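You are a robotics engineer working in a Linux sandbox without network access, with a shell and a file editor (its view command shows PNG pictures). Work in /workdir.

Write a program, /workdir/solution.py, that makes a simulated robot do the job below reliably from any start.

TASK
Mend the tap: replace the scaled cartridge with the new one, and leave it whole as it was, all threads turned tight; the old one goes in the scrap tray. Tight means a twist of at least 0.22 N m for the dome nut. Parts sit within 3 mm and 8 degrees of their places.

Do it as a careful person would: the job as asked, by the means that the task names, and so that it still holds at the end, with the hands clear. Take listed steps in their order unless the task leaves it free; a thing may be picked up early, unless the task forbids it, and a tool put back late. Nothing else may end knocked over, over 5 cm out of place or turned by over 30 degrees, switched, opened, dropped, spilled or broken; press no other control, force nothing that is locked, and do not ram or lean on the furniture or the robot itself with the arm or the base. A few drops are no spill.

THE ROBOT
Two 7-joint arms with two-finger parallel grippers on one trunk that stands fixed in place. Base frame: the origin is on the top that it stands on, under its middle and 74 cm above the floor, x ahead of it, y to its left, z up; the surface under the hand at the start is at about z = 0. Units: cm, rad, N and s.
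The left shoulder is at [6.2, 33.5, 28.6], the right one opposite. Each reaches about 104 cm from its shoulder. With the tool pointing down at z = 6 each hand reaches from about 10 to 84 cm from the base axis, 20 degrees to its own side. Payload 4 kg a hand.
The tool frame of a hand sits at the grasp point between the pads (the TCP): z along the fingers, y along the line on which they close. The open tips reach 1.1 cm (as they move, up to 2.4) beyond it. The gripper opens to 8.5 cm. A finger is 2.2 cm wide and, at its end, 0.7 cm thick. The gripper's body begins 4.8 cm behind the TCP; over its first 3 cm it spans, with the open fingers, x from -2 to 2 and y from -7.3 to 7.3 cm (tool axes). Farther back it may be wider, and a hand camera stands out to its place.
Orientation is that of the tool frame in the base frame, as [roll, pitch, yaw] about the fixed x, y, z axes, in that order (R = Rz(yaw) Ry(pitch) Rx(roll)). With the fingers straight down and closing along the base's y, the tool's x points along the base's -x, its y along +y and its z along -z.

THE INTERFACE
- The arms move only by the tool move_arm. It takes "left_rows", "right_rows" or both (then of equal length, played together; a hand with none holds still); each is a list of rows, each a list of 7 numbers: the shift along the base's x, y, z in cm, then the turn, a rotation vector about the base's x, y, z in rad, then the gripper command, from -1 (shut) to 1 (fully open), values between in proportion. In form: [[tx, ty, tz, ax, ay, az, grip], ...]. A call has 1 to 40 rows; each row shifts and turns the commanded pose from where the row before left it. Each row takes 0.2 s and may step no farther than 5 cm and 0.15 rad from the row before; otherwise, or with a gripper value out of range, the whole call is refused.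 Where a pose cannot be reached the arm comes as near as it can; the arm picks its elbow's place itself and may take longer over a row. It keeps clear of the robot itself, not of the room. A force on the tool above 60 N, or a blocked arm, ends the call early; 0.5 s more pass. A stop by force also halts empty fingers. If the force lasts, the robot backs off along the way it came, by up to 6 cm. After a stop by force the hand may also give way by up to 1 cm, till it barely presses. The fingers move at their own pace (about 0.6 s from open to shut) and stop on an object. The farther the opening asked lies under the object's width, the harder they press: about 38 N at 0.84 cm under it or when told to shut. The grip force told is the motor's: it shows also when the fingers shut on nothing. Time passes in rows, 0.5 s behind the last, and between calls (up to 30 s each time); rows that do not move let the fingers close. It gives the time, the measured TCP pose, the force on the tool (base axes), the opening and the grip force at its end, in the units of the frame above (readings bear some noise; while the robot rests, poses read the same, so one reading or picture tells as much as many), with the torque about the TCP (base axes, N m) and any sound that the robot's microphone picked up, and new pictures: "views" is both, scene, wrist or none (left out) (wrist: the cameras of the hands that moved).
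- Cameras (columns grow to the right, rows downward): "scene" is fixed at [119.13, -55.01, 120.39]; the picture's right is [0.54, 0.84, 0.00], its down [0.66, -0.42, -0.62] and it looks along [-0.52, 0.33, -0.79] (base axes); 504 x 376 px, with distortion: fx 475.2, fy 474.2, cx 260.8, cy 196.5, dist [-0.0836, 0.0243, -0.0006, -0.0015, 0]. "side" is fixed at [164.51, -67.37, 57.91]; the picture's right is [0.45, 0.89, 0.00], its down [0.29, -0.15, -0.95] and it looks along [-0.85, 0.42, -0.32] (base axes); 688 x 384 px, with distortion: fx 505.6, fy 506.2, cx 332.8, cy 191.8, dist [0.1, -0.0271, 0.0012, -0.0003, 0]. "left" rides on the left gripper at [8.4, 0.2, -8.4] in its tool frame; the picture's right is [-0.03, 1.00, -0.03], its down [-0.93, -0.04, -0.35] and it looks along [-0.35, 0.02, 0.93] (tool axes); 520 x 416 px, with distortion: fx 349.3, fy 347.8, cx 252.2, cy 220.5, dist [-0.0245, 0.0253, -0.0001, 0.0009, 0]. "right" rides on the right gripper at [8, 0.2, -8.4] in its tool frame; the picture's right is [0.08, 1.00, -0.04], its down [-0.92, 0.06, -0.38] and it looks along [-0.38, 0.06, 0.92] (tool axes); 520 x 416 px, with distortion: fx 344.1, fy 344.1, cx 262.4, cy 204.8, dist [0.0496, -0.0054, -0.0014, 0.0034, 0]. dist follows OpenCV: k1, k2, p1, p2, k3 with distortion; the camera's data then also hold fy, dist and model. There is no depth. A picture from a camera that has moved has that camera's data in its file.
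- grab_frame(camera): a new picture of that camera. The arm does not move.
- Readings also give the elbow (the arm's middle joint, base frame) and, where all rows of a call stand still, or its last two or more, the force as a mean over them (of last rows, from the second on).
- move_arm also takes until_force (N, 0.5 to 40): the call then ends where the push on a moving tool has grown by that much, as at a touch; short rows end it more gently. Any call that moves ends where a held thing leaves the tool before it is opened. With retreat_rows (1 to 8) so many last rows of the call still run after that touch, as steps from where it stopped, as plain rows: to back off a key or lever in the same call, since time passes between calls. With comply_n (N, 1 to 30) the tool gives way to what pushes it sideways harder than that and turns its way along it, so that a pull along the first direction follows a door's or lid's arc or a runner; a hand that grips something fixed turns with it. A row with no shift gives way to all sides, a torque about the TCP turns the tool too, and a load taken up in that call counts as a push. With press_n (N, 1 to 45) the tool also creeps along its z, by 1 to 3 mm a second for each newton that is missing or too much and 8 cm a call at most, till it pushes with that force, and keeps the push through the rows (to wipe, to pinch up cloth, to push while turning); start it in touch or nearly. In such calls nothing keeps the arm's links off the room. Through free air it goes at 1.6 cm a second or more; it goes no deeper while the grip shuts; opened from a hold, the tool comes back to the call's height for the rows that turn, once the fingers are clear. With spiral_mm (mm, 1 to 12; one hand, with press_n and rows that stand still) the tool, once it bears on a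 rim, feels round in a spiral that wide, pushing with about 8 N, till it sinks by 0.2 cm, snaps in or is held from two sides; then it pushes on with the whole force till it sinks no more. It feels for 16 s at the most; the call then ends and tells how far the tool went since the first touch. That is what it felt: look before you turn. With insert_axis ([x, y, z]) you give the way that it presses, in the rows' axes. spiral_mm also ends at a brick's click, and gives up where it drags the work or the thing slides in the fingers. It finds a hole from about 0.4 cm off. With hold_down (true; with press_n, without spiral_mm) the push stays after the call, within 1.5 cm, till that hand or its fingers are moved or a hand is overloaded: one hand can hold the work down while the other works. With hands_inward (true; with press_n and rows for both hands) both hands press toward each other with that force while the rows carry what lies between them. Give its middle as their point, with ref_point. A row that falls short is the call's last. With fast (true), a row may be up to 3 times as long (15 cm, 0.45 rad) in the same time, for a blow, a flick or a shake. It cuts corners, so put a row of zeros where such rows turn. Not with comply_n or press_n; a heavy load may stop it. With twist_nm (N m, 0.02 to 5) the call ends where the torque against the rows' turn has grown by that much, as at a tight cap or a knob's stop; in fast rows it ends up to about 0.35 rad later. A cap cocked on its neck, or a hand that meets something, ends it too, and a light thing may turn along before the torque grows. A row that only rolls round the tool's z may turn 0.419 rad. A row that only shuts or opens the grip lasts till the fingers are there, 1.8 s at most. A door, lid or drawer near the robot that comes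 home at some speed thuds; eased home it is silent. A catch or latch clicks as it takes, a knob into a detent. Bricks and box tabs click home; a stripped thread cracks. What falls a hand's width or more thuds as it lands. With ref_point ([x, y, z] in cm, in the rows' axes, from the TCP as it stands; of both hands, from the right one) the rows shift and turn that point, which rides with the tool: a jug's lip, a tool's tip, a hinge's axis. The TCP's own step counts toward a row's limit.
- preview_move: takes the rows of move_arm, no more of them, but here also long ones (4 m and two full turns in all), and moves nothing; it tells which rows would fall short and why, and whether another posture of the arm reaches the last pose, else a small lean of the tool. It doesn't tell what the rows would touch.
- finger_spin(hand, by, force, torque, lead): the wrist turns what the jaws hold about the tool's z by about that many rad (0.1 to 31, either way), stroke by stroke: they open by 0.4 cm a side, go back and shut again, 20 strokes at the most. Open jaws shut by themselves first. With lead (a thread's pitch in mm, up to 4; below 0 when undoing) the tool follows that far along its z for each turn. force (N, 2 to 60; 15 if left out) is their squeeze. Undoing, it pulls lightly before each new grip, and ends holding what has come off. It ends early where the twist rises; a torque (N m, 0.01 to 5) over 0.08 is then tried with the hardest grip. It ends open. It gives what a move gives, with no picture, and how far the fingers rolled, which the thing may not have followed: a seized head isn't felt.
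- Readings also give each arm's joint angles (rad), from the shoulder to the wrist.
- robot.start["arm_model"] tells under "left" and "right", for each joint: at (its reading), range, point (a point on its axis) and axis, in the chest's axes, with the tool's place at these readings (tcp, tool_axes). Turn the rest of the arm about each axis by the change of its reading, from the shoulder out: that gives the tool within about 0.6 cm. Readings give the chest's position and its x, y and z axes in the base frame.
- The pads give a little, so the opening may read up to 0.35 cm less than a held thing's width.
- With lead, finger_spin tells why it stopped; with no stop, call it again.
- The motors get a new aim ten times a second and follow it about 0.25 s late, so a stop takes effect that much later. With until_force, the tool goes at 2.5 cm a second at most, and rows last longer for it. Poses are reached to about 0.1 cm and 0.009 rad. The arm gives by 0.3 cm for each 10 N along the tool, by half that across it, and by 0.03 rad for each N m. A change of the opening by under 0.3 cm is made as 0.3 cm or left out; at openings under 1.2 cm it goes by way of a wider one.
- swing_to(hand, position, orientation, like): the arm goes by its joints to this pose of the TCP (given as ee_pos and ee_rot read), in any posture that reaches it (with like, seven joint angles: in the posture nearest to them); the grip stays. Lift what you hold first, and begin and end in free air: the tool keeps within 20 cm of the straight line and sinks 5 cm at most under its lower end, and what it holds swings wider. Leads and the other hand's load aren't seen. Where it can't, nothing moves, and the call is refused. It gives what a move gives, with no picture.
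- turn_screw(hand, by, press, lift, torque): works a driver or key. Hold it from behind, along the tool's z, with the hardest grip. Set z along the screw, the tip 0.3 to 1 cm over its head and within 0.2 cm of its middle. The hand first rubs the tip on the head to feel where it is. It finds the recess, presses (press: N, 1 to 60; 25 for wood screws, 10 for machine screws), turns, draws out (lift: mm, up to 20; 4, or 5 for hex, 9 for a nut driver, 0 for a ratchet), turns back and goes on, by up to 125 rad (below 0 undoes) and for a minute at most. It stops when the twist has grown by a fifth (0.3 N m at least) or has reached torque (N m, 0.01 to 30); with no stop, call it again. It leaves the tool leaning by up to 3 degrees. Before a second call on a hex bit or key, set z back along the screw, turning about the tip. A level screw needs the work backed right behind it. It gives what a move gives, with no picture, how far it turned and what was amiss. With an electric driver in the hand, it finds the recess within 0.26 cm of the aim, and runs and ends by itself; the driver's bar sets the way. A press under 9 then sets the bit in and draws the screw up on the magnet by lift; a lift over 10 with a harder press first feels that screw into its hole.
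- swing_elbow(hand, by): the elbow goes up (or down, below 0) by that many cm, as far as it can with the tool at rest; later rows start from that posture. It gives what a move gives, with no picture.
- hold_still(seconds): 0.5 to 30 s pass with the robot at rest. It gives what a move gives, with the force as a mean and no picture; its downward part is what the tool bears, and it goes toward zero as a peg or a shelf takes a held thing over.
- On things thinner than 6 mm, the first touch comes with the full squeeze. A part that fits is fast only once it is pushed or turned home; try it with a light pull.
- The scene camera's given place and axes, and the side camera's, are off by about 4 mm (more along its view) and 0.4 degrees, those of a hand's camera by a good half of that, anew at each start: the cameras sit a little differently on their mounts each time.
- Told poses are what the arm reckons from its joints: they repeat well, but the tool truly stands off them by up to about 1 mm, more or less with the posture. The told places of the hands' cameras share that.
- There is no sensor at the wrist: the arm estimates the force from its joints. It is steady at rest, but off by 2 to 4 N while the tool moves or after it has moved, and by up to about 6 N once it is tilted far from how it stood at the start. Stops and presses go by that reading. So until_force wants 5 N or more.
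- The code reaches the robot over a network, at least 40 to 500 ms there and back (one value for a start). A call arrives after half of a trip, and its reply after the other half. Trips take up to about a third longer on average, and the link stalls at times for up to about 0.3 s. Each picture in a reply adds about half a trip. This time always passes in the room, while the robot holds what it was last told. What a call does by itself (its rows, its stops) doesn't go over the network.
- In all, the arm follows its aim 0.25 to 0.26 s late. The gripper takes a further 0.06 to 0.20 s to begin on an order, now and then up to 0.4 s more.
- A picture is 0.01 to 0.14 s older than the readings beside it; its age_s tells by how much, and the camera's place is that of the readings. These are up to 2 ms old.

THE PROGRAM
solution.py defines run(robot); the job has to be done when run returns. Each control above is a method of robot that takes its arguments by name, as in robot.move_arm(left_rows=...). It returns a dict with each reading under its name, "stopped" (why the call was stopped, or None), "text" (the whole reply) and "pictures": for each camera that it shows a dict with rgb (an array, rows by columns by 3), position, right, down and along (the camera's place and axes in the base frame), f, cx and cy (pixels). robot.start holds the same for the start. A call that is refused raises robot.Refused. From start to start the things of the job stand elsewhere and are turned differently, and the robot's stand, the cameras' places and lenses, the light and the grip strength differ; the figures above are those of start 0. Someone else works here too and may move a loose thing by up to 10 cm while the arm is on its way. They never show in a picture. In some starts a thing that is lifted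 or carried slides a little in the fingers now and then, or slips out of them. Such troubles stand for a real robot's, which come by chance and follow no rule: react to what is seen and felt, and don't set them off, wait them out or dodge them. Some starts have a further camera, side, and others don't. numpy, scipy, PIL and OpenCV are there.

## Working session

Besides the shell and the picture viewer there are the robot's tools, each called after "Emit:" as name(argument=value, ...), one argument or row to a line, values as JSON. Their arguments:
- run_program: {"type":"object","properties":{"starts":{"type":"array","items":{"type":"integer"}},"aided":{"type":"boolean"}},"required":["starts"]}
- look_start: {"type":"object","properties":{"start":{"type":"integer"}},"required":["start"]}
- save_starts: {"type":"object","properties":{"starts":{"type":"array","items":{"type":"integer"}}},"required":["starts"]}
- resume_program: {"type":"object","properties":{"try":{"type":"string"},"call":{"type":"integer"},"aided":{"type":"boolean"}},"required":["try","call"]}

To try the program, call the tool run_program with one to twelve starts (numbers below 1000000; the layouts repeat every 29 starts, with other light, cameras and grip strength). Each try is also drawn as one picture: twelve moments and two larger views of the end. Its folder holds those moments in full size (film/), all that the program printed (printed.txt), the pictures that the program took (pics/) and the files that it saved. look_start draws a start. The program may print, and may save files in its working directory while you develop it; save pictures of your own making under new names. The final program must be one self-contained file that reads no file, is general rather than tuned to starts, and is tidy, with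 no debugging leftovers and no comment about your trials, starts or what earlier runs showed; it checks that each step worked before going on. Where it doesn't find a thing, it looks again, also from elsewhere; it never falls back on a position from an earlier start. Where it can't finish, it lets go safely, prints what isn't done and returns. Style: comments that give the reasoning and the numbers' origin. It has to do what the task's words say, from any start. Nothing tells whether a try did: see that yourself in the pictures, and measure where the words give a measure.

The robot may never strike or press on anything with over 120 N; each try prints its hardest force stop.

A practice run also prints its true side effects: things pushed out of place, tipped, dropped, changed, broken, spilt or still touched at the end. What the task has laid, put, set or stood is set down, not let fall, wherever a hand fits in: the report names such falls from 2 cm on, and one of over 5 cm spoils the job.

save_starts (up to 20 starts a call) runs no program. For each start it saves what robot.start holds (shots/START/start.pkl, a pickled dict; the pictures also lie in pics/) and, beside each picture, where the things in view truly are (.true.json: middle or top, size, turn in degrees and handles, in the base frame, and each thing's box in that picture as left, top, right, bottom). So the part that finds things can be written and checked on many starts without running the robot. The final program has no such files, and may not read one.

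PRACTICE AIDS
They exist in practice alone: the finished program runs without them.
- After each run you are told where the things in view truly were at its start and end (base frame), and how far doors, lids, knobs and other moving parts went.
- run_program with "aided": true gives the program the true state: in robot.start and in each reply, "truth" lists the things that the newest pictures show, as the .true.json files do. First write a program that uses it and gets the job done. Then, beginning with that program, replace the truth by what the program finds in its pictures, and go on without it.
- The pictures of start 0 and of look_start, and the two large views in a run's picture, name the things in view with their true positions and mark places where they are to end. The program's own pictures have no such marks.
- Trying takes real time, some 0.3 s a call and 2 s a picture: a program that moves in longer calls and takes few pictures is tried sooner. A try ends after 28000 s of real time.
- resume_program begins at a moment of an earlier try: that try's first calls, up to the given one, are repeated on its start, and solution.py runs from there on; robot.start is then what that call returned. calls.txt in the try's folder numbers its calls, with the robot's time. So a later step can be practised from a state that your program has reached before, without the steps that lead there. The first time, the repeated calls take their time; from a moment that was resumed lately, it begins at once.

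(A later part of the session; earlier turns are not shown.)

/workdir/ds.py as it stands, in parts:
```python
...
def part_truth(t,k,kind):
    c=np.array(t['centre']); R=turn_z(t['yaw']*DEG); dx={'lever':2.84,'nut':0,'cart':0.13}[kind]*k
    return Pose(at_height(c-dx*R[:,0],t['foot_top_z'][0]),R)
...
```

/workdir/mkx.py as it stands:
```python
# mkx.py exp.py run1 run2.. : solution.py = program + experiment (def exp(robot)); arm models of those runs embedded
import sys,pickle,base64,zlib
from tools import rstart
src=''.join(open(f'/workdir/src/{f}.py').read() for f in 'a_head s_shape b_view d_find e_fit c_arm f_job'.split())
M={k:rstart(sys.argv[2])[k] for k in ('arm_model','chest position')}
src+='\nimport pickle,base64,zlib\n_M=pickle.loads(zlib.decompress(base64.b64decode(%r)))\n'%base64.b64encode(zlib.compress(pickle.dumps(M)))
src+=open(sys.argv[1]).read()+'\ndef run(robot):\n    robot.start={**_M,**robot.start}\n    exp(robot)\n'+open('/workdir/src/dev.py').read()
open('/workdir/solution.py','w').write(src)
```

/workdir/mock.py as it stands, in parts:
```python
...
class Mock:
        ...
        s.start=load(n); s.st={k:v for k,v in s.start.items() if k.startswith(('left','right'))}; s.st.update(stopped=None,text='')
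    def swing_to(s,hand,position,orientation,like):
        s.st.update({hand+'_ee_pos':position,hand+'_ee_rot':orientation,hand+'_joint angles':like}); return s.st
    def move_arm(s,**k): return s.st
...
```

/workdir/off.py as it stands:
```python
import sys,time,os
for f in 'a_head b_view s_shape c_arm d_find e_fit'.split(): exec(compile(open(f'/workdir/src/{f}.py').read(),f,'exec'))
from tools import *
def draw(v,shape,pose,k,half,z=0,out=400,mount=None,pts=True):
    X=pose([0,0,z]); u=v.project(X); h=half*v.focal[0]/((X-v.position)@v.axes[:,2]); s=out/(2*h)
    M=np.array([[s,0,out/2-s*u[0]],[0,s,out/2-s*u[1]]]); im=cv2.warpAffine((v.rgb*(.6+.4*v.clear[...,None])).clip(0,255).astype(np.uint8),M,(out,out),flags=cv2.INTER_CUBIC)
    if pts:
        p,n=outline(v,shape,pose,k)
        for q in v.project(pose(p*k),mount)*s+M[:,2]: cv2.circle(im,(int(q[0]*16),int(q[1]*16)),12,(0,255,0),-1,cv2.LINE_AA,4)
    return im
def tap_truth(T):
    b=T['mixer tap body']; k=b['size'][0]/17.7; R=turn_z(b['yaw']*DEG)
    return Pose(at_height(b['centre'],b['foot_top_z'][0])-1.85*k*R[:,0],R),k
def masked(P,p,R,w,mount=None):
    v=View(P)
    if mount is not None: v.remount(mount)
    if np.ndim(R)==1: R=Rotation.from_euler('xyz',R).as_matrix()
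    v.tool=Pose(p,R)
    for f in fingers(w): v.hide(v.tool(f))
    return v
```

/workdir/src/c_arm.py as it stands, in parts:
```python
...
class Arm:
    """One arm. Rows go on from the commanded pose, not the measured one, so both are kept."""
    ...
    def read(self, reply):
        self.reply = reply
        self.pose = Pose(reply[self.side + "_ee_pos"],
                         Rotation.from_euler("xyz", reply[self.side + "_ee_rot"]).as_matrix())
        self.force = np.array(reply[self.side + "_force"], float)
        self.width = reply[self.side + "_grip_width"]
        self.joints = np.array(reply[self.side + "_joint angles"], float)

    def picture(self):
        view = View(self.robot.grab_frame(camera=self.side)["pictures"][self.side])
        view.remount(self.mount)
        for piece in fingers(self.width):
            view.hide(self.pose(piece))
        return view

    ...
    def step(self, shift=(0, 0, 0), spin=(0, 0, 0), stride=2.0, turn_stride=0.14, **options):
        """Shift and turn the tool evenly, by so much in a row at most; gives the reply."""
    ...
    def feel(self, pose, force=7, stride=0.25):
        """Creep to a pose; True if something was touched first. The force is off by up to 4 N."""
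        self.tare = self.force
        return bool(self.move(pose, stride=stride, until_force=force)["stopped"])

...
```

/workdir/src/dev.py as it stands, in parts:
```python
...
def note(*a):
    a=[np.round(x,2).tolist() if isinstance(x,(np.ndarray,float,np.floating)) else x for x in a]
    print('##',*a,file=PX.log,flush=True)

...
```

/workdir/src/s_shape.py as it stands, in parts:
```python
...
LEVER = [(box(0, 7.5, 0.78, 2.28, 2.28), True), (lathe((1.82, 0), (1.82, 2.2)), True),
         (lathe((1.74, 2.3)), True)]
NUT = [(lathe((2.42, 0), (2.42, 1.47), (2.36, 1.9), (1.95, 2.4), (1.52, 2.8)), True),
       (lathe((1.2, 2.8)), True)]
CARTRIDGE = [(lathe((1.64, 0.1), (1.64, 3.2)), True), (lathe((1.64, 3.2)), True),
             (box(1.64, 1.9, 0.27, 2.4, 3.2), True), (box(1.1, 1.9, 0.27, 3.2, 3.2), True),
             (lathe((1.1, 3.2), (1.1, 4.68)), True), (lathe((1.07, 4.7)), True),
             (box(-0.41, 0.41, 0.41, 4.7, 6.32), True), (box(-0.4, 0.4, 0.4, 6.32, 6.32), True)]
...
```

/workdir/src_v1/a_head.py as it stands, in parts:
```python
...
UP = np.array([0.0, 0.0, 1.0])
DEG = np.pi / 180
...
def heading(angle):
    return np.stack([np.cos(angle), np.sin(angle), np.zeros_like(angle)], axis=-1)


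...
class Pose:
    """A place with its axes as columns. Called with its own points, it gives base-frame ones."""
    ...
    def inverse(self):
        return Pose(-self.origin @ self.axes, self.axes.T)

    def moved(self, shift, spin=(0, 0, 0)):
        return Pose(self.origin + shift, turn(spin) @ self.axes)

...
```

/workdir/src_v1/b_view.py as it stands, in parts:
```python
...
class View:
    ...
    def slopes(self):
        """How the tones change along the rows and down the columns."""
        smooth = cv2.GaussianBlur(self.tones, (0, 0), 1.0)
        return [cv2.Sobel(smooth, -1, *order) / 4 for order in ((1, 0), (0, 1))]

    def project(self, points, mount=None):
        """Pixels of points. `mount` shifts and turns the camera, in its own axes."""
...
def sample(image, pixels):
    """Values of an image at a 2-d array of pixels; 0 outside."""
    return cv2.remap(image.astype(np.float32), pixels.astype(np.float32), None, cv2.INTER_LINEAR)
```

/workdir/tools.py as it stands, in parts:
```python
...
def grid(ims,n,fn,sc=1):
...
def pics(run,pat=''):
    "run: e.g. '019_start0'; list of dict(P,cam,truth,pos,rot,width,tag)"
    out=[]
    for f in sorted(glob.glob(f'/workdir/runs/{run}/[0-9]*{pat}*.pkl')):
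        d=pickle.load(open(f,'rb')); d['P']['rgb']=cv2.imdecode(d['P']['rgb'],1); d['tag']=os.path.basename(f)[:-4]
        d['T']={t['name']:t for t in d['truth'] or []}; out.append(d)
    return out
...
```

```bash
cd /workdir && cat > ctx.sh <<'EOF'
# ctx.sh run pattern before after [nth] [width]
n=$(grep -n "$2" runs/$1/log.txt | sed -n "${5:-1}p" | cut -d: -f1); sed -n "$((n-$3)),$((n+$4))p" runs/$1/log.txt | sed 's/; the commanded pose is now the measured one//; s#/step##; s/  */ /g; s/, /,/g; s/stopped in row/STOP/; s/([a-z]* hand): //; s/the torque grew by the amount asked/twist/' | cut -c1-${6:-175}
EOF
sh ctx.sh 026_start3 "left the tool" 4 6; echo; sh ctx.sh 026_start4 "left the tool" 4 3;  grep -h "tap lever \[" runs/026_start4/log.txt | grep -o "^[0-9]*\|tap lever[^|]*" | tr '\n' ' '; echo; sh ctx.sh 026_start4 "left the tool" 8 1 3;  grep -h "new cartridge \[" runs/026_start4/log.txt | grep -o "^[0-9]*\|new cartridge[^|]*" | tr '\n' ' '; echo; sh ctx.sh 026_start5 "left the tool" 11 1; echo; sh ctx.sh 026_start19 "left the tool" 3 0
```

```text
## see dome nut 0 0.4 [42.14,9.56,-0.62] err [-0.06,-0.04,-0.02] [0,0,123] 
305 598.8 take/move l [42.16,9.55,4.99] roll 0.5 F [0.7,0.3,-0.3] T 0.0 w 6.59 g 0 
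306 602.2 feel/move l [42.13,9.57,1.91] roll 0.5 F [-1.6,0.7,0.0] T -0.09 w 6.59 g 0 {'until_force': 7} 
307 604.2 take/jaws l [42.1,9.58,1.91] roll 0.5 F [-0.8,0.7,0.4] T -0.08 w 5.08 g 95 
308 605.9 rise/move l [42.12,9.56,8.97] roll 0.5 F [0.7,-0.6,-0.7] T -0.32 w 0.0 g 12 ['STOP 5 the held thing left the tool']
## TROUBLE tighten the dome nut the left arm fell short: STOP 5 the held thing left the tool
309 606.9 let_go/move l [42.11,9.59,8.97] roll 0.5 F [0.6,0.1,-0.4] T -0.27 w 0.0 g 68 
310 607.9 let_go/jaws l [42.11,9.59,8.97] roll 0.5 F [0.5,0.4,-0.5] T -0.29 w 0.0 g 67 
311 610.2 rise/move l [42.08,9.56,19.83] roll 0.5 F [-0.2,-0.2,-0.4] T -0.24 w 0.0 g 67 
312 611.6 let_go/travel/swing r [22.05,-60.68,39.99] roll -60.0 F [0.5,1.8,0.5] T -0.1 w 0.0 g 76 [-0.9,0.0,0.2,1.6,0.0,1.6,0.0] 
313 614.1 over_tap/travel/swing l [49.63,24.67,19.84] roll 52.6 F [0.1,0.0,-0.1] T -0.16 w 0.0 g 67 [0.2,0.4,0.0,1.7,-0.0,1.0,-1.1] 

88 178.0 park/travel/swing l [37.04,-0.13,19.69] roll -46.9 F [0.3,0.1,0.3] T 0.1 w 3.64 g 96 [0.8,0.2,0.0,2.1,0.0,0.4,-0.0] 
89 180.3 park/travel/swing l [15.85,-0.59,19.73] roll -73.8 F [-0.1,-0.3,-0.2] T 0.04 w 3.64 g 96 [1.2,0.0,-0.1,2.4,0.0,0.3,0.0] 
90 PIC 017_take_off-park tap lever [14.7,1.9,18.3] y116.0 t0
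## load lever 0.56 seen [-0.27,-0.07,0.31] [2,1,2] true [-0.05,-0.07,-0.31] [0,0,0] 0
91 184.5 set_down/move l [18.25,-8.37,3.79] roll -73.8 F [-0.8,0.3,0.2] T 0.14 w 0.0 g 77 ['STOP 12 the held thing left the tool']
## TROUBLE take the lever off the left arm fell short: STOP 12 the held thing left the tool
92 185.5 let_go/move l [18.26,-8.37,3.82] roll -73.8 F [-0.8,0.3,0.2] T 0.14 w 0.0 g 76 
93 186.6 let_go/jaws l [18.26,-8.36,3.81] roll -73.8 F [-0.8,0.3,0.2] T 0.14 w 0.0 g 77 
4 tap lever [55.3, 14.5, 13.9] y169.0 t0  81 tap lever [55.1, 14.5, 18.2] y169.0 t0  90 tap lever [14.7, 1.9, 18.3] y116.0 t0 100 tap lever [16.1, -3.8, 1.0] y124.0 t0 469 tap lever [55.6, 14.3, 18.5] y167.0 t0 490 tap lever [55.4, 14.3, 13.9] y168.0 t0 
250 508.4 fetch/move l [75.56,-1.22,10.62] roll -26.3 F [-1.6,0.2,0.5] T 0.04 w 3.87 g 0 
251 PIC 032_push_on-fetch-see_part 
## see new cartridge 0 0.44 [76.63,-1.77,-0.32] err [0.1,-0.08,-0.12] [0,0,-32] 
252 510.2 take/move l [75.92,-1.41,9.15] roll -26.3 F [-1.2,0.1,0.8] T 0.16 w 3.87 g 0 
253 514.1 feel/move l [76.74,-1.87,5.68] roll -26.3 F [-0.9,-0.8,0.3] T 0.04 w 3.87 g 0 {'until_force': 7} 
254 515.7 take/jaws l [76.74,-1.87,5.76] roll -26.3 F [-0.7,-0.8,0.2] T 0.04 w 2.24 g 96 
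255 518.7 rise/move l [73.4,-0.18,19.79] roll -26.3 F [-0.9,-0.7,-1.0] T -0.02 w 2.24 g 96 
## parking new cartridge [53.3,-11.15,5.76] 4.95 [11.34000015258789]
256 521.2 park/travel/swing l [63.04,-6.18,19.94] roll -34.0 F [-0.7,0.1,-0.4] T 0.09 w 0.0 g 76 [0.6,0.8,-0.0,1.0,0.0,1.1,-0.0] ['heard: thud','stopped the held thing left th
## TROUBLE fit the new cartridge the left arm was stopped: stopped the held thing left the tool
4 new cartridge [76.4, -1.7, 3.0] y-175.0 t0  new cartridge [53.3, -11.15, 5.76] 4.95 [11.34000015258789] 260 new cartridge [62.3, -5.5, 3.0] y-179.0 t0 new cartridge [38.13, -6.15, 5.52] 5.73 [9.800000190734863] 275 new cartridge [37.5, -5.5, 17.3] y165.0 t0 285 new cartridge [38.0, -6.1, 3.0] y165.0 t0 297 new cartridge [58.1, 13.9, 17.3] y169.0 t0 318 new cartridge [58.0, 14.0, 11.0] y169.0 t0 446 new cartridge [58.1, 13.7, 11.0] y168.0 t0  
225 392.6 take/move l [62.32,18.29,17.02] roll -14.9 F [0.4,-0.7,-0.1] T -0.09 w 3.8 g 0 
226 396.3 feel/move l [63.83,17.87,13.61] roll -14.9 F [0.1,-0.1,0.3] T -0.04 w 3.8 g 0 {'until_force': 7} 
227 397.6 take/jaws l [63.84,17.88,13.61] roll -14.9 F [0.8,0.3,1.3] T -0.14 w 2.2 g 29 
228 398.6 remove/pull_log l [63.84,17.88,13.61] roll -14.9 F [1.8,-0.5,-4.7] T 0.0 w 2.2 g 29 
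229 399.5 remove/pull_log l [63.8,17.87,13.74] roll -14.9 F [1.1,-0.8,-9.4] T 0.0 w 2.2 g 28 
230 400.4 remove/pull_log l [63.84,17.88,14.19] roll -14.9 F [-2.2,-0.4,-9.1] T -0.03 w 2.2 g 29 
231 401.4 remove/pull_log l [63.89,17.88,14.54] roll -14.9 F [-1.0,-0.1,-9.7] T 0.06 w 2.2 g 29 
232 402.3 remove/pull_log l [63.88,17.87,15.44] roll -14.9 F [0.4,0.9,-3.1] T -0.11 w 2.2 g 29 
233 403.3 remove/pull_log l [63.88,17.87,15.44] roll -14.9 F [4.1,0.0,-5.8] T -0.16 w 2.2 g 29 
234 404.2 remove/pull_log l [63.88,17.87,15.44] roll -14.9 F [6.1,-0.7,-10.3] T -0.12 w 2.2 g 29 
## PULL old cartridge 6 11 10 11 4 7 12
235 408.2 scrap_cartridge/remove l [64.13,17.85,18.98] roll -14.8 F [-0.9,0.9,0.3] T -0.17 w 0.0 g 24 ['STOP 16 the held thing left the tool']
## TROUBLE put the old cartridge in the tray the left arm fell short: STOP 16 the held thing left the tool

877 1482.9 keep_holding/bear r [35.98,29.32,4.22] roll -29.9 F [-2.2,-0.3,30.4] T -0.1 w 0.0 g 71 
878 1483.7 keep_holding/bear r [35.95,29.34,4.22] roll -29.5 F [-2.5,1.3,34.0] T -0.41 w 0.0 g 71 
879 1486.2 screw_on/is_tight l [31.36,34.45,11.13] roll 160.0 F [0.5,0.1,1.3] T 0.09 w 4.29 g 80 {'twist_nm': 0.45} ['STOP 6 twist']
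880 1490.2 screw_on/is_tight l [30.69,34.79,11.05] roll 152.1 F [1.1,0.8,-0.1] T 0.01 w 0.0 g 71 {'twist_nm': 0.45} ['STOP 7 the held thing left the tool']
```

```bash
cd /workdir && for s in 1 2 3 4 7 17; do echo "== $s"; grep -E "^## load" runs/026_start$s/log.txt | sed 's/## load //; s/cartridge/c/; s/dome //; s/, /,/g' | awk '{k=$1 $2; if ($1=="lever"||$1=="nut") k=$1; if (k!=p && NR>1) print last; p=k; last=$0} END{print last}'; done
```

```text
== 1
lever 0.63 seen [-0.23,-0.01,0.09] [-1,4,0]  true [0.07,0.12,-0.08] [0,0,0] 0
nut 0.57 seen [-0.03,0.02,-0.44] [0,-2,0]  true [0.06,0.18,-0.24] [0,0,-85] 0
old c 0.47 seen [-0.09,-0.05,-0.01] [0,2,1]  true [1.08,0.03,0.33] [0,15,-1] 15
new c 0.51 seen [0.05,-0.02,0.07] [0,3,1]  true [0.08,-0.06,-0.1] [0,0,1] 0
nut 0.55 seen [0.13,0.02,-0.28] [0,-1,0]  true [0.15,-0.09,-0.06] [0,0,-100] 0
lever 0.42 seen [-0.06,-0.01,0.04] [2,1,-5]  true [0.12,-0.08,0.28] [0,0,-2] 2
== 2
lever 0.57 seen [-0.19,0.1,0.22] [0,0,0]  true [0.09,0.04,0.16] [0,0,-1] 0
nut 0.66 seen [-0.12,0.04,-0.24] [0,-1,0]  true [-0.03,0.04,0.09] [0,0,-13] 0
old c 0.4 seen [0.1,0.05,0.44] [0,0,1]  true [1.28,0.03,1.24] [1,18,6] 16
new c 0.67 seen [-0.1,0.06,0.17] [0,1,0]  true [-0.05,0.01,0.17] [0,0,0] 0
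nut 0.68 seen [0.03,0.08,-0.12] [0,0,0]  true [0.03,0.02,0.22] [0,0,-46] 0
lever 0.64 seen [-0.09,0.09,0.18] [0,0,4]  true [-0.0,0.11,0.37] [0,0,3] 2
== 3
lever 0.47 seen [-0.16,0.15,0.17] [0,4,0]  true [0.04,0.05,-0.06] [0,0,0] 0
nut 0.66 seen [0.09,0.06,-0.34] [0,-1,0]  true [0.18,0.05,-0.22] [0,0,-118] 0
old c 0.54 seen [-0.08,0.04,0.09] [0,2,1]  true [0.05,-0.42,0.1] [6,0,0] 6
new c 0.52 seen [0.01,0.07,0.2] [0,2,4]  true [0.1,-0.07,0.06] [0,0,5] 0
nut 0.57 seen [0.07,0.05,-0.11] [0,0,0]  true [0.06,0.02,-0.02] [0,0,130] 0
lever 0.43 seen [-0.07,0.09,0.12] [2,4,-2]  true [-0.08,-0.06,0.03] [0,0,1] 0
== 4
lever 0.56 seen [-0.27,-0.07,0.31] [2,1,2]  true [-0.05,-0.07,-0.31] [0,0,0] 0
nut 0.65 seen [-0.06,-0.08,-0.15] [0,-1,0]  true [-0.02,-0.09,-0.24] [0,-1,171] 0
old c 0.46 seen [0.02,-0.06,-0.11] [0,0,2]  true [-0.01,0.06,-0.33] [0,0,0] 1
new c 0.6 seen [-0.06,0.01,0.33] [0,2,0]  true [-0.02,0.02,-0.07] [0,0,0] 0
nut 0.67 seen [0.01,-0.08,0.1] [0,0,0]  true [-0.04,-0.03,-0.06] [0,0,63] 0
lever 0.37 seen [-0.23,-0.04,0.26] [0,2,-1]  true [-0.21,-0.06,-0.08] [0,0,0] 0
== 7
lever 0.26 seen [-0.13,0.03,0.18] [0,2,-2]  true [-0.12,0.05,2.25] [0,0,0] 15
nut 0.66 seen [0.1,-0.03,-0.4] [-1,-1,0]  true [0.12,-0.06,-0.54] [0,0,34] 0
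old c 0.54 seen [0.15,-0.03,0.14] [0,1,-1]  true [1.1,0.02,0.26] [0,15,0] 14
new c 0.65 seen [-0.05,-0.02,0.22] [0,1,1]  true [-0.11,0.0,-0.11] [0,0,1] 0
nut 0.61 seen [-0.0,0.01,0.04] [0,0,0]  true [-0.01,0.05,-0.13] [0,0,-133] 0
lever 0.47 seen [-0.13,0.06,0.26] [-3,1,-4]  true [-0.16,0.03,0.11] [0,0,-3] 1
== 17
lever 0.51 seen [-0.06,-0.02,0.09] [0,0,0]  true [-0.05,0.11,0.03] [0,0,0] 0
nut 0.59 seen [0.11,-0.0,-0.39] [0,-1,0]  true [0.08,-0.04,-0.09] [0,0,-120] 0
old c 0.51 seen [0.0,-0.1,-0.06] [0,1,0]  true [-0.28,0.07,0.04] [0,0,0] 1
new c 0.62 seen [-0.02,-0.02,0.06] [0,2,0]  true [0.12,-0.04,0.14] [0,0,0] 0
nut 0.62 seen [0.12,0.0,-0.14] [0,0,0]  true [0.15,-0.01,0.17] [0,0,-105] 0
lever 0.47 seen [-0.08,0.02,0.1] [0,2,1]  true [0.06,0.0,0.16] [0,0,1] 0
```

```bash
cd /workdir && sh ctx.sh 026_start7 "PULL lever" 0 24 | grep -v "let_tap_go"; for s in 0 1 2 3 4 5 7 12 15 17 19; do echo "$s: $(grep -E '^## tap' runs/026_start$s/log.txt | head -24 | awk '{printf "%s ",$3}')"; done; grep -h "^## see" runs/026_start*/log.txt | sed 's/## see //; s/cartridge/c/; s/dome //; s/, /,/g' | awk '{$0=$0; print}' | sed 's/\[[-0-9.,]*\] err//' | grep -v "^nut [0-9]* 0.[5-9]" | tr '\n' ';'; cat runs/026_start21/log.txt | head -2 | cut -c1-330
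```

```text
## PULL lever 5 12 19 26 2p 2 2
81 142.4 take_off/remove l [40.59,39.65,18.95] roll 28.8 F [0.9,-1.9,-1.7] T -0.02 w 3.81 g 80 
82 143.3 rise/move l [40.57,39.64,19.81] roll 28.8 F [1.3,-1.3,-1.6] T 0.18 w 3.81 g 80 
83 PIC 016_take_off-remove-check_tap dome nut [40.6,39.8,10.8] y175.0 t0 | tap lever [37.9,38.2,17.4] y-151.0 t15 | scaled cartridge [40.5,39.6,10.9] y-151.0 t1
## load lever 0.27 seen [-0.12,0.02,0.11] [1,-3,0] true [-0.16,-0.04,2.32] [0,0,0] 15
## tap 1.05 moved [-0.03,0.01,0.0] err [-0.05,-0.06,-0.06] 0.1
## parking lever [70.5,47.17,1.83] 5.67 [10.210000038146973]
91 162.6 park/travel/swing l [52.98,42.62,19.8] roll 23.5 F [0.8,-0.3,-0.9] T 0.14 w 3.81 g 80 [-0.2,0.5,0.0,1.6,-0.0,1.1,-0.2] 
92 164.5 park/travel/swing l [63.11,45.07,19.76] roll 17.8 F [-0.1,-0.7,-1.7] T 0.07 w 3.81 g 80 [-0.2,0.7,-0.0,1.1,0.0,1.3,-0.1] 
93 166.5 park/travel/swing l [70.45,47.23,19.74] roll 12.5 F [0.2,-1.4,0.3] T 0.07 w 3.81 g 80 [-0.2,1.0,-0.0,0.6,0.0,1.5,-0.0] 
94 PIC 017_take_off-park tap lever [67.5,46.5,17.3] y-167.0 t15
## load lever 0.26 seen [-0.13,0.03,0.18] [0,2,-2] true [-0.12,0.05,2.25] [0,0,0] 15
95 170.0 set_down/move l [70.52,47.16,3.07] roll 12.5 F [0.8,-1.5,-0.4] T 0.08 w 3.81 g 80 
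96 171.7 feel/move l [70.58,47.18,2.67] roll 12.5 F [0.6,-0.2,0.9] T 0.13 w 3.81 g 80 {'until_force': 7} 
## setdown [0.08,0.01,0.84]
97 173.1 release/jaws l [70.52,47.17,2.66] roll 12.5 F [1.2,-0.5,0.8] T 0.05 w 5.42 g 0 
98 176.1 rise/move l [70.45,47.24,19.83] roll 12.5 F [0.8,-1.9,-0.7] T 0.26 w 5.42 g 0 
99 177.7 over_tap/travel l [70.54,47.24,19.79] roll 66.3 F [1.7,-0.8,-1.0] T 0.05 w 5.42 g 0 
0: 0.97 0.79 0.75 0.9 1.0 0.98 1.02 0.93 1.08 1.0 0.89 0.89 1.15 1.23 1.03 1.0 1.0 0.42 0.46 0.82 0.82 0.82 0.7 0.85 
1: 0.78 1.12 1.04 1.06 1.02 0.98 0.79 0.92 1.04 1.02 0.98 1.0 1.02 1.02 0.95 1.01 1.06 0.7 0.96 0.98 0.84 
2: 0.82 1.04 0.92 0.97 1.16 1.16 0.81 0.98 1.02 1.03 0.96 1.0 1.08 1.11 1.06 1.07 1.0 1.13 1.14 1.01 0.88 
3: 0.94 1.09 1.02 1.04 1.08 1.01 0.94 0.95 1.0 1.02 0.98 0.93 1.09 0.99 0.98 0.96 0.93 0.96 1.04 1.03 1.17 0.88 
4: 0.9 0.72 0.67 0.93 1.08 1.05 1.09 1.04 0.88 0.99 0.93 0.9 0.96 0.97 1.14 1.08 0.97 0.97 0.9 1.11 1.12 1.27 0.9 
5: 0.94 0.76 0.75 0.86 1.1 1.02 1.08 0.99 1.0 0.8 0.77 0.72 0.77 0.5 0.4 0.72 0.73 0.58 0.51 
7: 0.93 1.02 0.97 1.05 1.08 1.09 1.09 0.89 0.98 0.98 0.96 1.01 0.99 0.89 0.95 0.94 0.93 1.11 1.14 0.97 0.83 
12: 0.87 0.79 0.72 0.88 
15: 0.95 0.9 0.83 1.14 1.1 1.05 1.09 1.0 1.04 0.91 0.84 1.02 1.25 1.13 0.95 0.98 1.0 0.22 0.24 0.85 0.84 0.83 0.78 0.86 
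17: 0.86 0.88 0.86 1.01 1.05 1.06 0.97 0.81 0.93 0.99 0.97 0.84 0.94 0.95 0.93 0.92 0.86 1.09 1.1 0.99 0.82 
19: 0.86 1.01 0.93 1.04 1.09 1.03 1.06 0.79 0.96 0.94 0.93 0.95 1.18 1.05 0.89 0.87 0.91 0.37 0.32 1.1 1.11 0.81 0.74 0.9 
new c 12 0.57  [-0.02,0.05,-0.03] [0,0,0] ;new c 0 0.55  [-0.07,0.03,-0.03] [0,0,0] ;nut 12 0.46  [0.09,0.11,0.1] [0,0,-55] ;nut 0 0.05  [5.59,-3.1,0.1] [0,0,-54] ;nut 0 0.45  [0.05,-0.01,0.1] [0,0,-54] ;new c 12 0.52  [0.1,-0.03,-0.12] [0,0,8] ;new c 0 0.52  [0.05,-0.08,-0.12] [0,0,1] ;nut 12 0.46  [0.13,-0.05,-0.12] [0,0,-100] ;nut 0 0.32  [0.15,0.19,-0.12] [0,0,-100] ;nut 12 0.47  [0.14,-0.05,-0.12] [0,0,-100] ;nut 0 0.32  [0.15,0.18,-0.12] [0,0,-101] ;nut 12 0.47  [0.14,-0.06,-0.12] [0,0,-100] ;nut 0 0.31  [0.15,0.19,-0.12] [0,0,-100] ;nut 12 0.46  [0.13,-0.08,-0.12] [0,0,-100] ;nut 0 0.33  [0.13,0.2,-0.12] [0,0,-100] ;nut 12 0.46  [0.15,-0.08,-0.12] [0,0,-100] ;nut 0 0.33  [0.17,0.16,-0.12] [0,0,-101] ;nut 12 0.46  [0.12,-0.06,-0.12] [0,0,-100] ;nut 0 0.32  [0.15,0.2,-0.12] [0,0,-101] ;nut 12 0.47  [0.15,-0.06,-0.12] [0,0,-100] ;nut 0 0.33  [0.15,0.16,-0.12] [0,0,-100] ;lever 12 0.31  [-0.03,-0.16,-0.12] [0,0,-2] ;lever 12 0.34  [0.24,0.06,-0.12] [0,0,2] ;lever 0 0.34  [0.13,0.0,-0.12] [0,0,1] ;new c 12 0.6  [0.09,0.0,-0.07] [0,0,1] ;new c 0 0.6  [0.05,-0.03,-0.07] [0,0,-15] ;new c 0 0.65  [0.01,-0.03,-0.07] [0,0,1] ;new c 0 0.62  [0.02,-0.02,-0.07] [0,0,1] ;nut 0 0.05  [-9.08,3.34,0.11] [0,0,-67] ;nut 12 0.33  [0.15,-0.39,0.05] [0,0,-64] ;new c 12 0.57  [-0.09,-0.11,0.13] [0,0,0] ;new c 0 0.56  [-0.11,-0.03,0.13] [0,0,0] ;nut 0 0.4  [-0.05,-0.01,0.13] [0,0,-106] ;lever 12 0.39  [-0.03,-0.05,0.13] [0,0,-1] ;lever 0 0.36  [-0.07,0.0,0.13] [0,0,0] ;new c 12 0.62  [0.06,0.03,0.1] [0,0,3] ;new c 0 None None err None;new c 12 0.64  [0.2,0.04,0.1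] [0,0,45] ;new c 0 0.57  [-0.03,-0.04,0.1] [0,0,-1] ;new c 0 0.64  [0.01,0.03,0.1] [0,0,0] ;nut 0 0.45  [0.07,0.01,0.1] [0,0,-40] ;nut 0 0.36  [0.11,0.03,0.13] [0,0,-155] ;nut 12 0.37  [0.35,-0.28,0.1] [0,0,-170] ;nut 0 0.41  [0.14,-0.03,0.1] [0,0,-170] ;new c 12 0.56  [-0.01,-0.0,0.22] [0,0,27] ;new c 0 None None err None;new c 12 0.59  [0.02,-0.02,0.22] [0,0,54] ;new c 0 0.64  [0.05,-0.04,0.22] [0,0,-1] ;new c 0 0.63  [0.06,-0.03,0.22] [0,0,-1] ;nut 0 0.42  [0.09,-0.1,0.22] [0,0,-41] ;lever 12 0.44  [-0.04,-0.14,0.22] [0,0,-2] ;lever 0 0.35  [0.3,-0.11,0.22] [0,0,1] ;new c 12 0.51  [0.02,-0.01,-0.02] [0,0,21] ;new c 0 0.59  [0.04,0.08,-0.02] [0,0,-1] ;new c 0 0.56  [0.12,-0.01,-0.02] [0,0,0] ;nut 12 0.45  [-0.0,-0.06,-0.02] [0,0,122] ;nut 0 0.4  [-0.06,-0.04,-0.02] [0,0,123] ;nut 12 0.44  [-0.03,-0.07,-0.02] [0,0,130] ;nut 0 0.36  [-0.09,-0.05,-0.02] [0,0,130] ;lever 12 0.38  [0.08,-0.16,-0.02] [0,0,-1] ;lever 0 0.35  [-0.08,0.02,-0.02] [0,0,1] ;new c 12 0.62  [0.06,-0.03,-0.12] [0,0,-1] ;new c 0 0.44  [0.1,-0.08,-0.12] [0,0,-32] ;new c 12 0.52  [0.09,0.04,-0.12] [0,0,-40] ;new c 0 0.51  [0.06,0.03,-0.12] [0,0,-46] ;new c 0 0.56  [-0.07,0.04,-0.12] [0,0,0] ;new c 0 0.58  [-0.07,-0.01,-0.12] [0,0,0] ;lever 12 0.44  [-0.03,-0.15,-0.12] [0,0,-1] ;lever 0 0.38  [-0.17,0.1,-0.12] [0,0,1] ;new c 12 0.6  [0.13,-0.09,-0.06] [0,0,-35] ;new c 0 None None err None;new c 12 0.62  [0.03,-0.08,-0.06] [0,0,1] ;new c 0 0.64  [-0.03,-0.05,-0.06] [0,0,1] ;nut 0 0.45  [0.04,-0.06,-0.06] [0,0,-132] ;lever 12 0.39  [0.17,0.12,-0.06] [0,0,2] ;lever 0 0.35  [-0.19,-0.1,-0.06] [0,0,1] ;1 1.9 survey/step l [54.08, -3.58, 39.0] roll 180.0 F [0.0, -0.1, -2.2] T 0.06 w 8.51 g 0    ['left hand out of reach, approached as far as the arm can: row 6 (row 6: joint 6 at its end (1 is at the shoulder);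 short by 1.1 cm and 0.0 rad)']
## TROUBLE find the things the left arm fell short: out of reach
```

```bash
cd /workdir && cat > ds2.py <<'EOF'
# pictures of runs >=026 with the program's own calibration (from the log)
from ds import *
import re
def calib_of(run):
    l=[x for x in open(f'/workdir/runs/{run}/log.txt') if x.startswith('## measure')]
    if not l: return None
    m=re.findall(r'\[[^\]]*\]|-?[0-9.]+',l[0].split('] ',1)[1]); o,yaw,k,a,b=[eval(x) for x in m]
    return o[2],k/100,np.r_[a,np.array(b)*DEG]
def rp2(run,pat=''):
    c=calib_of(run)
    if c is None: return
    T={}; cam=None
    for d in pics(run):
        T={**T,**{t['name']:t for t in d['truth'] or [] if 'centre' in t}}; d['TT']=T
        if 'measure_tap' in d['tag']:
            if cam and int(d['tag'][:3])>25: return
            cam=d['cam']
        if pat in d['tag'] and cam:
            d['v']=masked(d['P'],d['pos'],d['rot'],d['width'],c[2] if d['cam']==cam else None); d['level'],d['k']=c[:2]; d['run']=run; yield d
KINDS={'new cartridge':(CARTRIDGE,'cart'),'scaled cartridge':(CARTRIDGE,'cart'),'dome nut':(NUT,'nut'),'tap lever':(LEVER,'lever')}
def nearest(d):
    n=min((n for n in KINDS if n in d['TT']),key=lambda n:np.linalg.norm((np.array(d['TT'][n]['centre'])-d['pos'])*[1,1,.3])); return n,part_truth(d['TT'][n],d['k'],KINDS[n][1])
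R26=['026_start%d'%i for i in (0,1,2,3,4,5,7,12,15,17,19)]
EOF
cat > t1.py <<'EOF'
from ds2 import *
ims=[]
for r in ['026_start%d'%i for i in (1,2,3,4,7,17)]:
    seen={}
    for d in rp2(r,'see_part'):
        n,G=nearest(d)
        if n in('dome nut','tap lever') and G.origin[2]<2: seen[n,d['pos'][2]>15]=draw(d['v'],KINDS[n][0],G,d['k'],4 if n=='dome nut' else 6,1,290,pts=False)
    ims+=[seen[k] for k in sorted(seen)]
grid(ims,4,'v/a.png')
EOF
python t1.py
```

```text
(no output)
```

View /workdir/v/a.png

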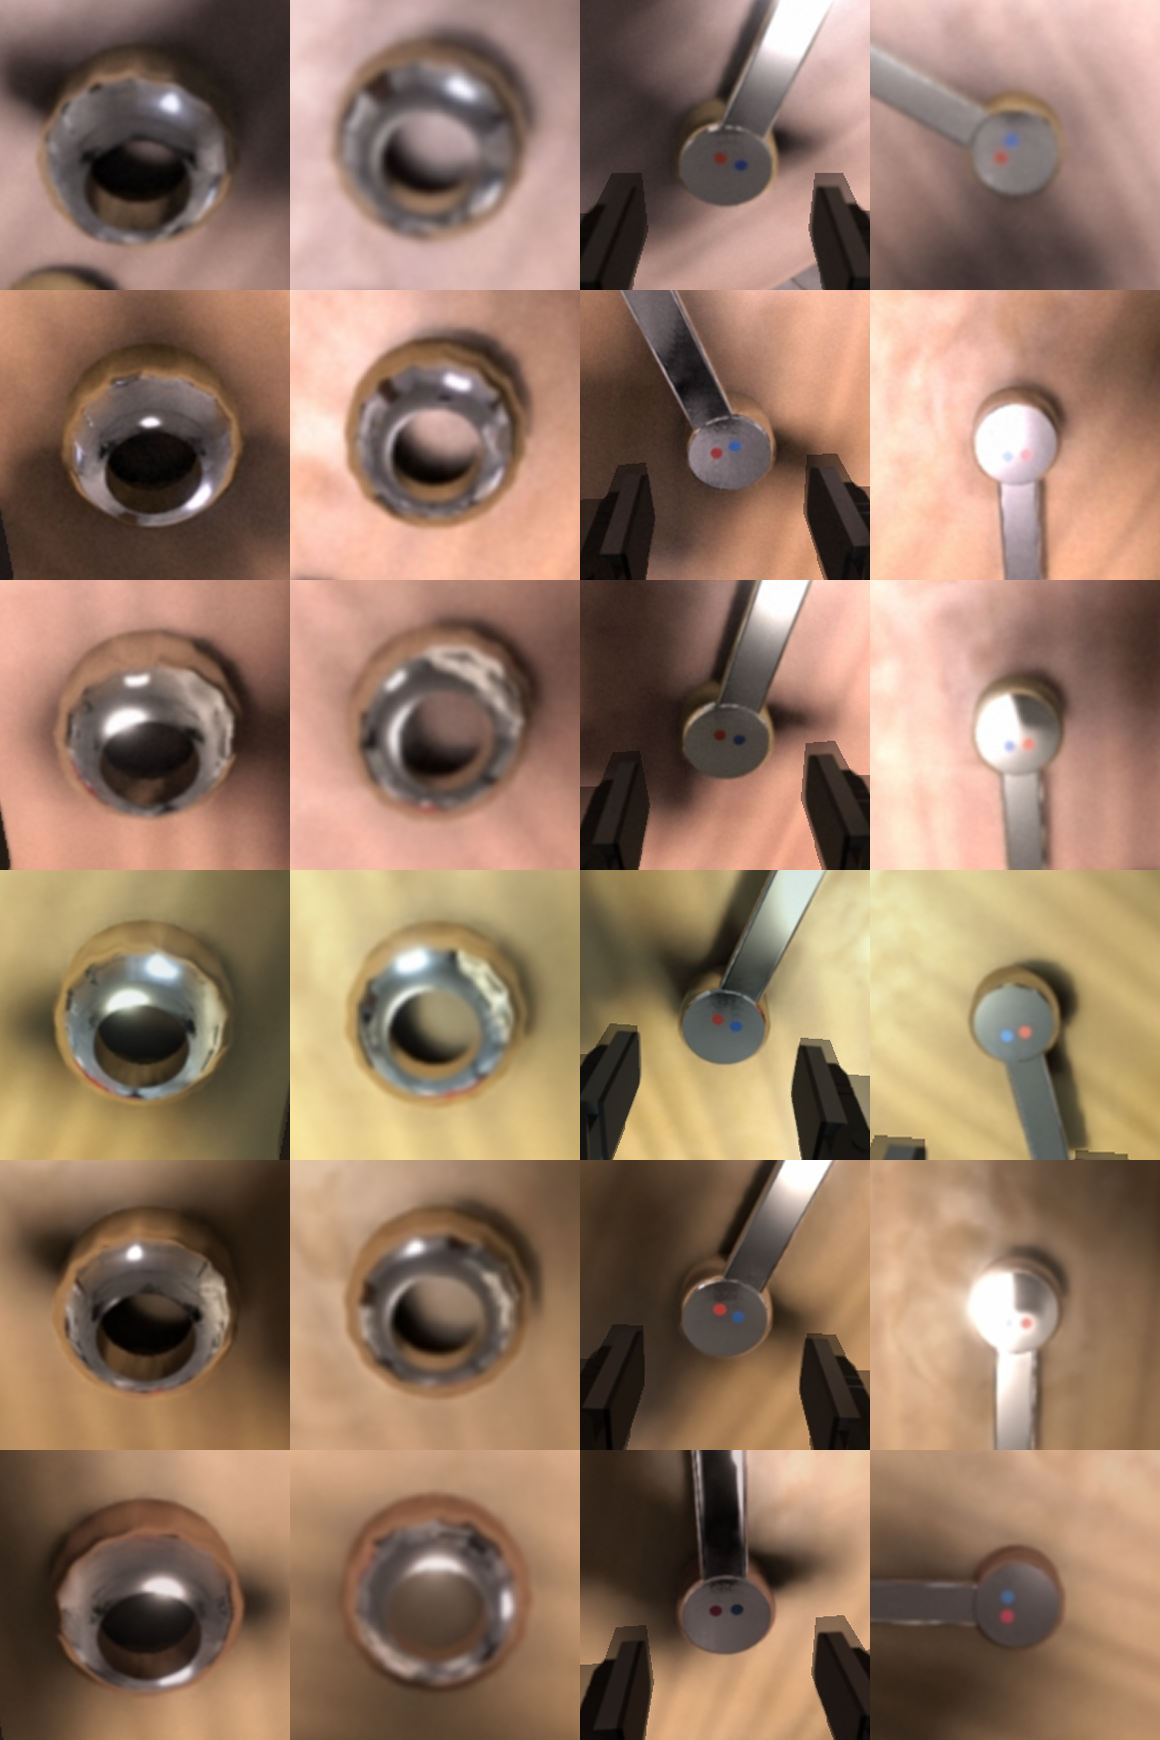

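```bash
cd /workdir
sh ctx.sh 026_start0 "take/move" 4 3 1 140; cat > x1.py <<'EOF'
def exp(r):
    w=Arm(r,'right'); h=Arm(r,'left'); h.opening=0; w.opening=0
    def hf(t): h.read(w.reply); note('H',t,h.force,h.pose.origin)
    rep=r.move_arm(left_rows=[[0,0,0,0,0,0,-1]]*4,press_n=35,insert_axis=[0,0,-1],hold_down=True)
    w.step(); hf('after hold')
    for i in range(3):
        w.step(spin=-25*DEG*UP,turn_stride=0.05,twist_nm=0.4); hf('twist')
        w.step(); hf('later')
    w.picture()
    w.feel(w.aim.moved(-1.5*UP)); hf('feel'); w.step(); hf('later'); w.picture()
EOF
python mkx.py x1.py 026_start0
```

```text
65 124.3 hold_tap/bear l [58.72,-11.3,5.28] roll 72.2 F [-3.1,0.5,32.0] T 0.27 w 0.0 g 28 
66 125.3 hold_tap/bear l [58.72,-11.3,5.28] roll 72.1 F [-3.7,1.0,33.3] T 0.29 w 0.0 g 28 
67 PIC 015_take_off-remove-check_tap 
## tap 0.75 moved [0.01,-0.04,0.0] err [-0.01,-0.03,-0.03] -0.2
68 127.1 take/move r [55.9,-17.08,18.04] roll 17.6 F [-0.2,3.0,0.1] T 0.08 w 5.18 g 0 
69 130.4 feel/move r [57.0,-16.73,15.43] roll 17.5 F [-0.6,1.9,0.7] T 0.02 w 5.18 g 0 {'until_force': 7} 
70 132.3 take/jaws r [56.97,-16.67,15.55] roll 17.6 F [-4.6,3.4,1.8] T -0.09 w 3.64 g 38 
71 133.6 remove/pull_log r [56.97,-16.67,15.55] roll 17.6 F [-3.4,4.3,-4.4] T -0.09 w 3.64 g 38 
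```

Emit:
resume_program(
  try="026_start0",
  call=70,
  aided=true,
)

```text
start 0: the program ran to its end; ended at 146 s after 12 calls; force stops 0; side effects: mixer body is still touched; mixer lever is still touched; picture: runs/027_start0/film.png
truly, at the start (base frame, cm): mixer tap body middle [59.0, -16.0, 5.4], turned 19.0 degrees; new cartridge middle [39.5, -16.4, 3.2], turned -15.0 degrees; dome nut middle [57.3, -16.6, 11.0], turned -52.0 degrees; tap lever middle [59.9, -15.7, 14.0], turned 19.0 degrees; scrap tray top [81.8, -3.4, 0.4], turned 16.0 degrees; mixer tap leaflet middle [45.0, 24.6, 13.3], turned 5.0 degrees
truly, at the end (base frame, cm): mixer tap body middle [59.0, -16.0, 5.4], turned 19.0 degrees; new cartridge middle [39.5, -16.4, 3.2], turned -15.0 degrees; dome nut middle [57.3, -16.6, 11.0], turned -52.0 degrees; tap lever middle [59.9, -15.7, 14.0], turned 19.0 degrees; scrap tray top [81.8, -3.4, 0.4], turned 16.0 degrees; scrap tray middle [81.8, -3.4, 1.1], turned 16.0 degrees; mixer tap leaflet middle [45.0, 24.6, 13.3], turned 5.0 degrees
calls 12 pics 2 cpu 0
```

```bash
cd /workdir && sh ctx.sh 027_start0 "^1 " 0 30 1 200
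```

```text
1 134.0 exp l [58.7,-11.3,5.28] roll 72.2 F [-4.1,1.5,34.8] T 0.3 w 0.0 g 28 {'press_n': 35} 
2 135.0 exp r [56.98,-16.67,15.53] roll 17.6 F [-4.5,3.5,1.6] T -0.1 w 3.64 g 37 
## H after hold [-4.1,1.6,34.8] [58.7,-11.3,5.28]
3 136.2 exp r [57.0,-16.66,15.53] roll 16.9 F [0.8,3.6,0.0] T -0.31 w 3.64 g 38 {'twist_nm': 0.4} ['STOP 2 twist']
## H twist [-4.2,1.6,34.9] [58.7,-11.3,5.28]
4 137.2 exp r [57.0,-16.66,15.53] roll 16.9 F [1.2,3.7,0.0] T -0.29 w 3.64 g 38 
## H later [-4.2,1.6,34.9] [58.7,-11.3,5.28]
5 138.5 exp r [56.97,-16.66,15.53] roll 15.7 F [-0.2,3.3,0.1] T -0.53 w 3.64 g 37 {'twist_nm': 0.4} ['STOP 2 twist']
## H twist [-4.1,1.6,34.9] [58.7,-11.3,5.28]
6 139.5 exp r [56.97,-16.66,15.53] roll 15.7 F [-0.6,3.4,0.1] T -0.49 w 3.64 g 37 
## H later [-4.2,1.6,35.0] [58.7,-11.3,5.28]
7 140.8 exp r [56.98,-16.67,15.53] roll 14.7 F [0.7,3.0,1.1] T -0.41 w 3.64 g 37 {'twist_nm': 0.4} ['STOP 3 twist']
## H twist [-4.2,1.3,34.6] [58.71,-11.32,5.28]
8 141.8 exp r [56.98,-16.67,15.53] roll 14.7 F [1.2,2.6,1.2] T -0.47 w 3.64 g 37 
## H later [-4.0,1.3,34.6] [58.71,-11.32,5.28]
9 PIC 000_exp body [59.0,-16.0,5.4] y19.0 t0 | new cartridge [39.5,-16.4,3.2] y-15.0 t0 | dome nut [57.3,-16.6,11.0] y-52.0 t0 | tap lever [59.9,-15.7,14.0] y19.0 t0 | scrap tray [81.8,-3.4,0.4] y16.0
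10 143.9 feel/move r [56.98,-16.67,15.53] roll 14.7 F [0.9,2.5,1.1] T -0.26 w 3.64 g 37 {'until_force': 7} 
## H feel [-4.0,1.3,34.8] [58.71,-11.32,5.28]
11 145.0 exp r [56.98,-16.67,15.53] roll 14.7 F [0.9,2.7,1.1] T -0.33 w 3.64 g 37 
## H later [-4.0,1.3,34.7] [58.71,-11.32,5.28]
12 PIC 001_exp 
```

```bash
cd /workdir && grep -c crack runs/026*/log.txt | tr '\n' ' ' | sed 's#runs/026_start##g; s#/log.txt##g'; cat > t2.py <<'EOF'
from ds2 import *
S=[]
for r in R26:
    last=None
    for d in rp2(r):
        if 'measure' in d['tag']: continue
        n,G=nearest(d); t=d['TT'][n]
        if (t.get('tilt') or 0)>2 or n not in d['T']: continue
        loc=d['v'].tool.inverse()*G; held=abs(d['width']-{'tap lever':3.64,'dome nut':4.86}.get(n,2.22)*d['k'])<.4 and np.linalg.norm(loc.origin)<7
        if not held and not('see_part' in d['tag'] and G.origin[2]<1): continue
        key=(n,tuple(np.round(d['pos'])),round(d['rot'][2],1))
        if key==last or any(s['key']==key for s in S): continue
        last=key; S.append(dict(key=key,run=r,tag=d['tag'],n=n,G=(G.origin,G.axes),held=held,k=d['k'],level=d['level'],TT=d['TT'],P=d['P'],pos=d['pos'],rot=d['rot'],width=d['width'],mount=calib_of(r)[2] if np.abs(d['v'].position-d['P']['position']).max()>0 else None))
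pickle.dump(S,open('/tmp/S.pkl','wb'))
import collections; print(collections.Counter((s['n'],s['held']) for s in S))
ims=[]
for n in ('dome nut','tap lever'):
  for mode in ('far','near','held'):
    H=0;c=0; rs=np.arange(.8,2.7,.025); zs=np.arange(3.3,-.3,-.05); a=heading(np.arange(0,360,6)*DEG)
    for s in S:
        if s['n']!=n or mode!=('held' if s['held'] else 'far' if s['pos'][2]>15 else 'near'): continue
        v=masked(s['P'],s['pos'],s['rot'],s['width'],s['mount']); G=Pose(*s['G']); k=s['k']
        X=G.origin+k*(rs[None,:,None,None]*a+zs[:,None,None,None]*UP); u=v.project(X); t=np.roll(u,1,2)-np.roll(u,-1,2); t/=np.linalg.norm(t,axis=-1,keepdims=True); U=u.reshape(-1,60,2); t=t.reshape(-1,60,2)
        g=sample(v.slopes[0],U)*t[...,1:]-sample(v.slopes[1],U)*t[...,:1]; g=(g**2).sum(-1)
        H=H+(sample(v.clear,U)*g/(g+400)).mean(1).reshape(len(zs),len(rs)); c+=1
    im=cv2.applyColorMap(np.clip(H/c/.7*255,0,255).astype(np.uint8),cv2.COLORMAP_TURBO)[...,::-1]; im=cv2.resize(im,None,fx=4,fy=4,interpolation=0).copy()
    for r in (1,1.5,2,2.5): cv2.putText(im,'|%g'%r,(int((r-.8)/.025*4)-1,285),0,.4,(255,255,255))
    for z in (0,1,2,2.5,3): cv2.putText(im,'-%g'%z,(0,int((3.3-z)/.05*4)+6),0,.4,(255,255,255))
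    ims.append(im)
grid(ims,3,'v/a.png')
EOF
python t2.py
```

```text
0:0 1:0 12:0 15:0 17:0 19:0 2:0 21:0 3:0 4:0 5:0 7:0 Traceback (most recent call last):
  File "/workdir/t2.py", line 5, in <module>
    for d in rp2(r):
             ~~~^^^
  File "/workdir/ds2.py", line 19, in rp2
    d['v']=masked(d['P'],d['pos'],d['rot'],d['width'],c[2] if d['cam']==cam else None); d['level'],d['k']=c[:2]; d['run']=run; yield d
           ~~~~~~^^^^^^^^^^^^^^^^^^^^^^^^^^^^^^^^^^^^^^^^^^^^^^^^^^^^^^^^^^^^^^^^^^^^^
  File "/workdir/off.py", line 19, in masked
    for f in fingers(w): v.hide(v.tool(f))
             ~~~~~~~^^^
  File "s_shape", line 41, in fingers
TypeError: unsupported operand type(s) for /: 'NoneType' and 'int'
```

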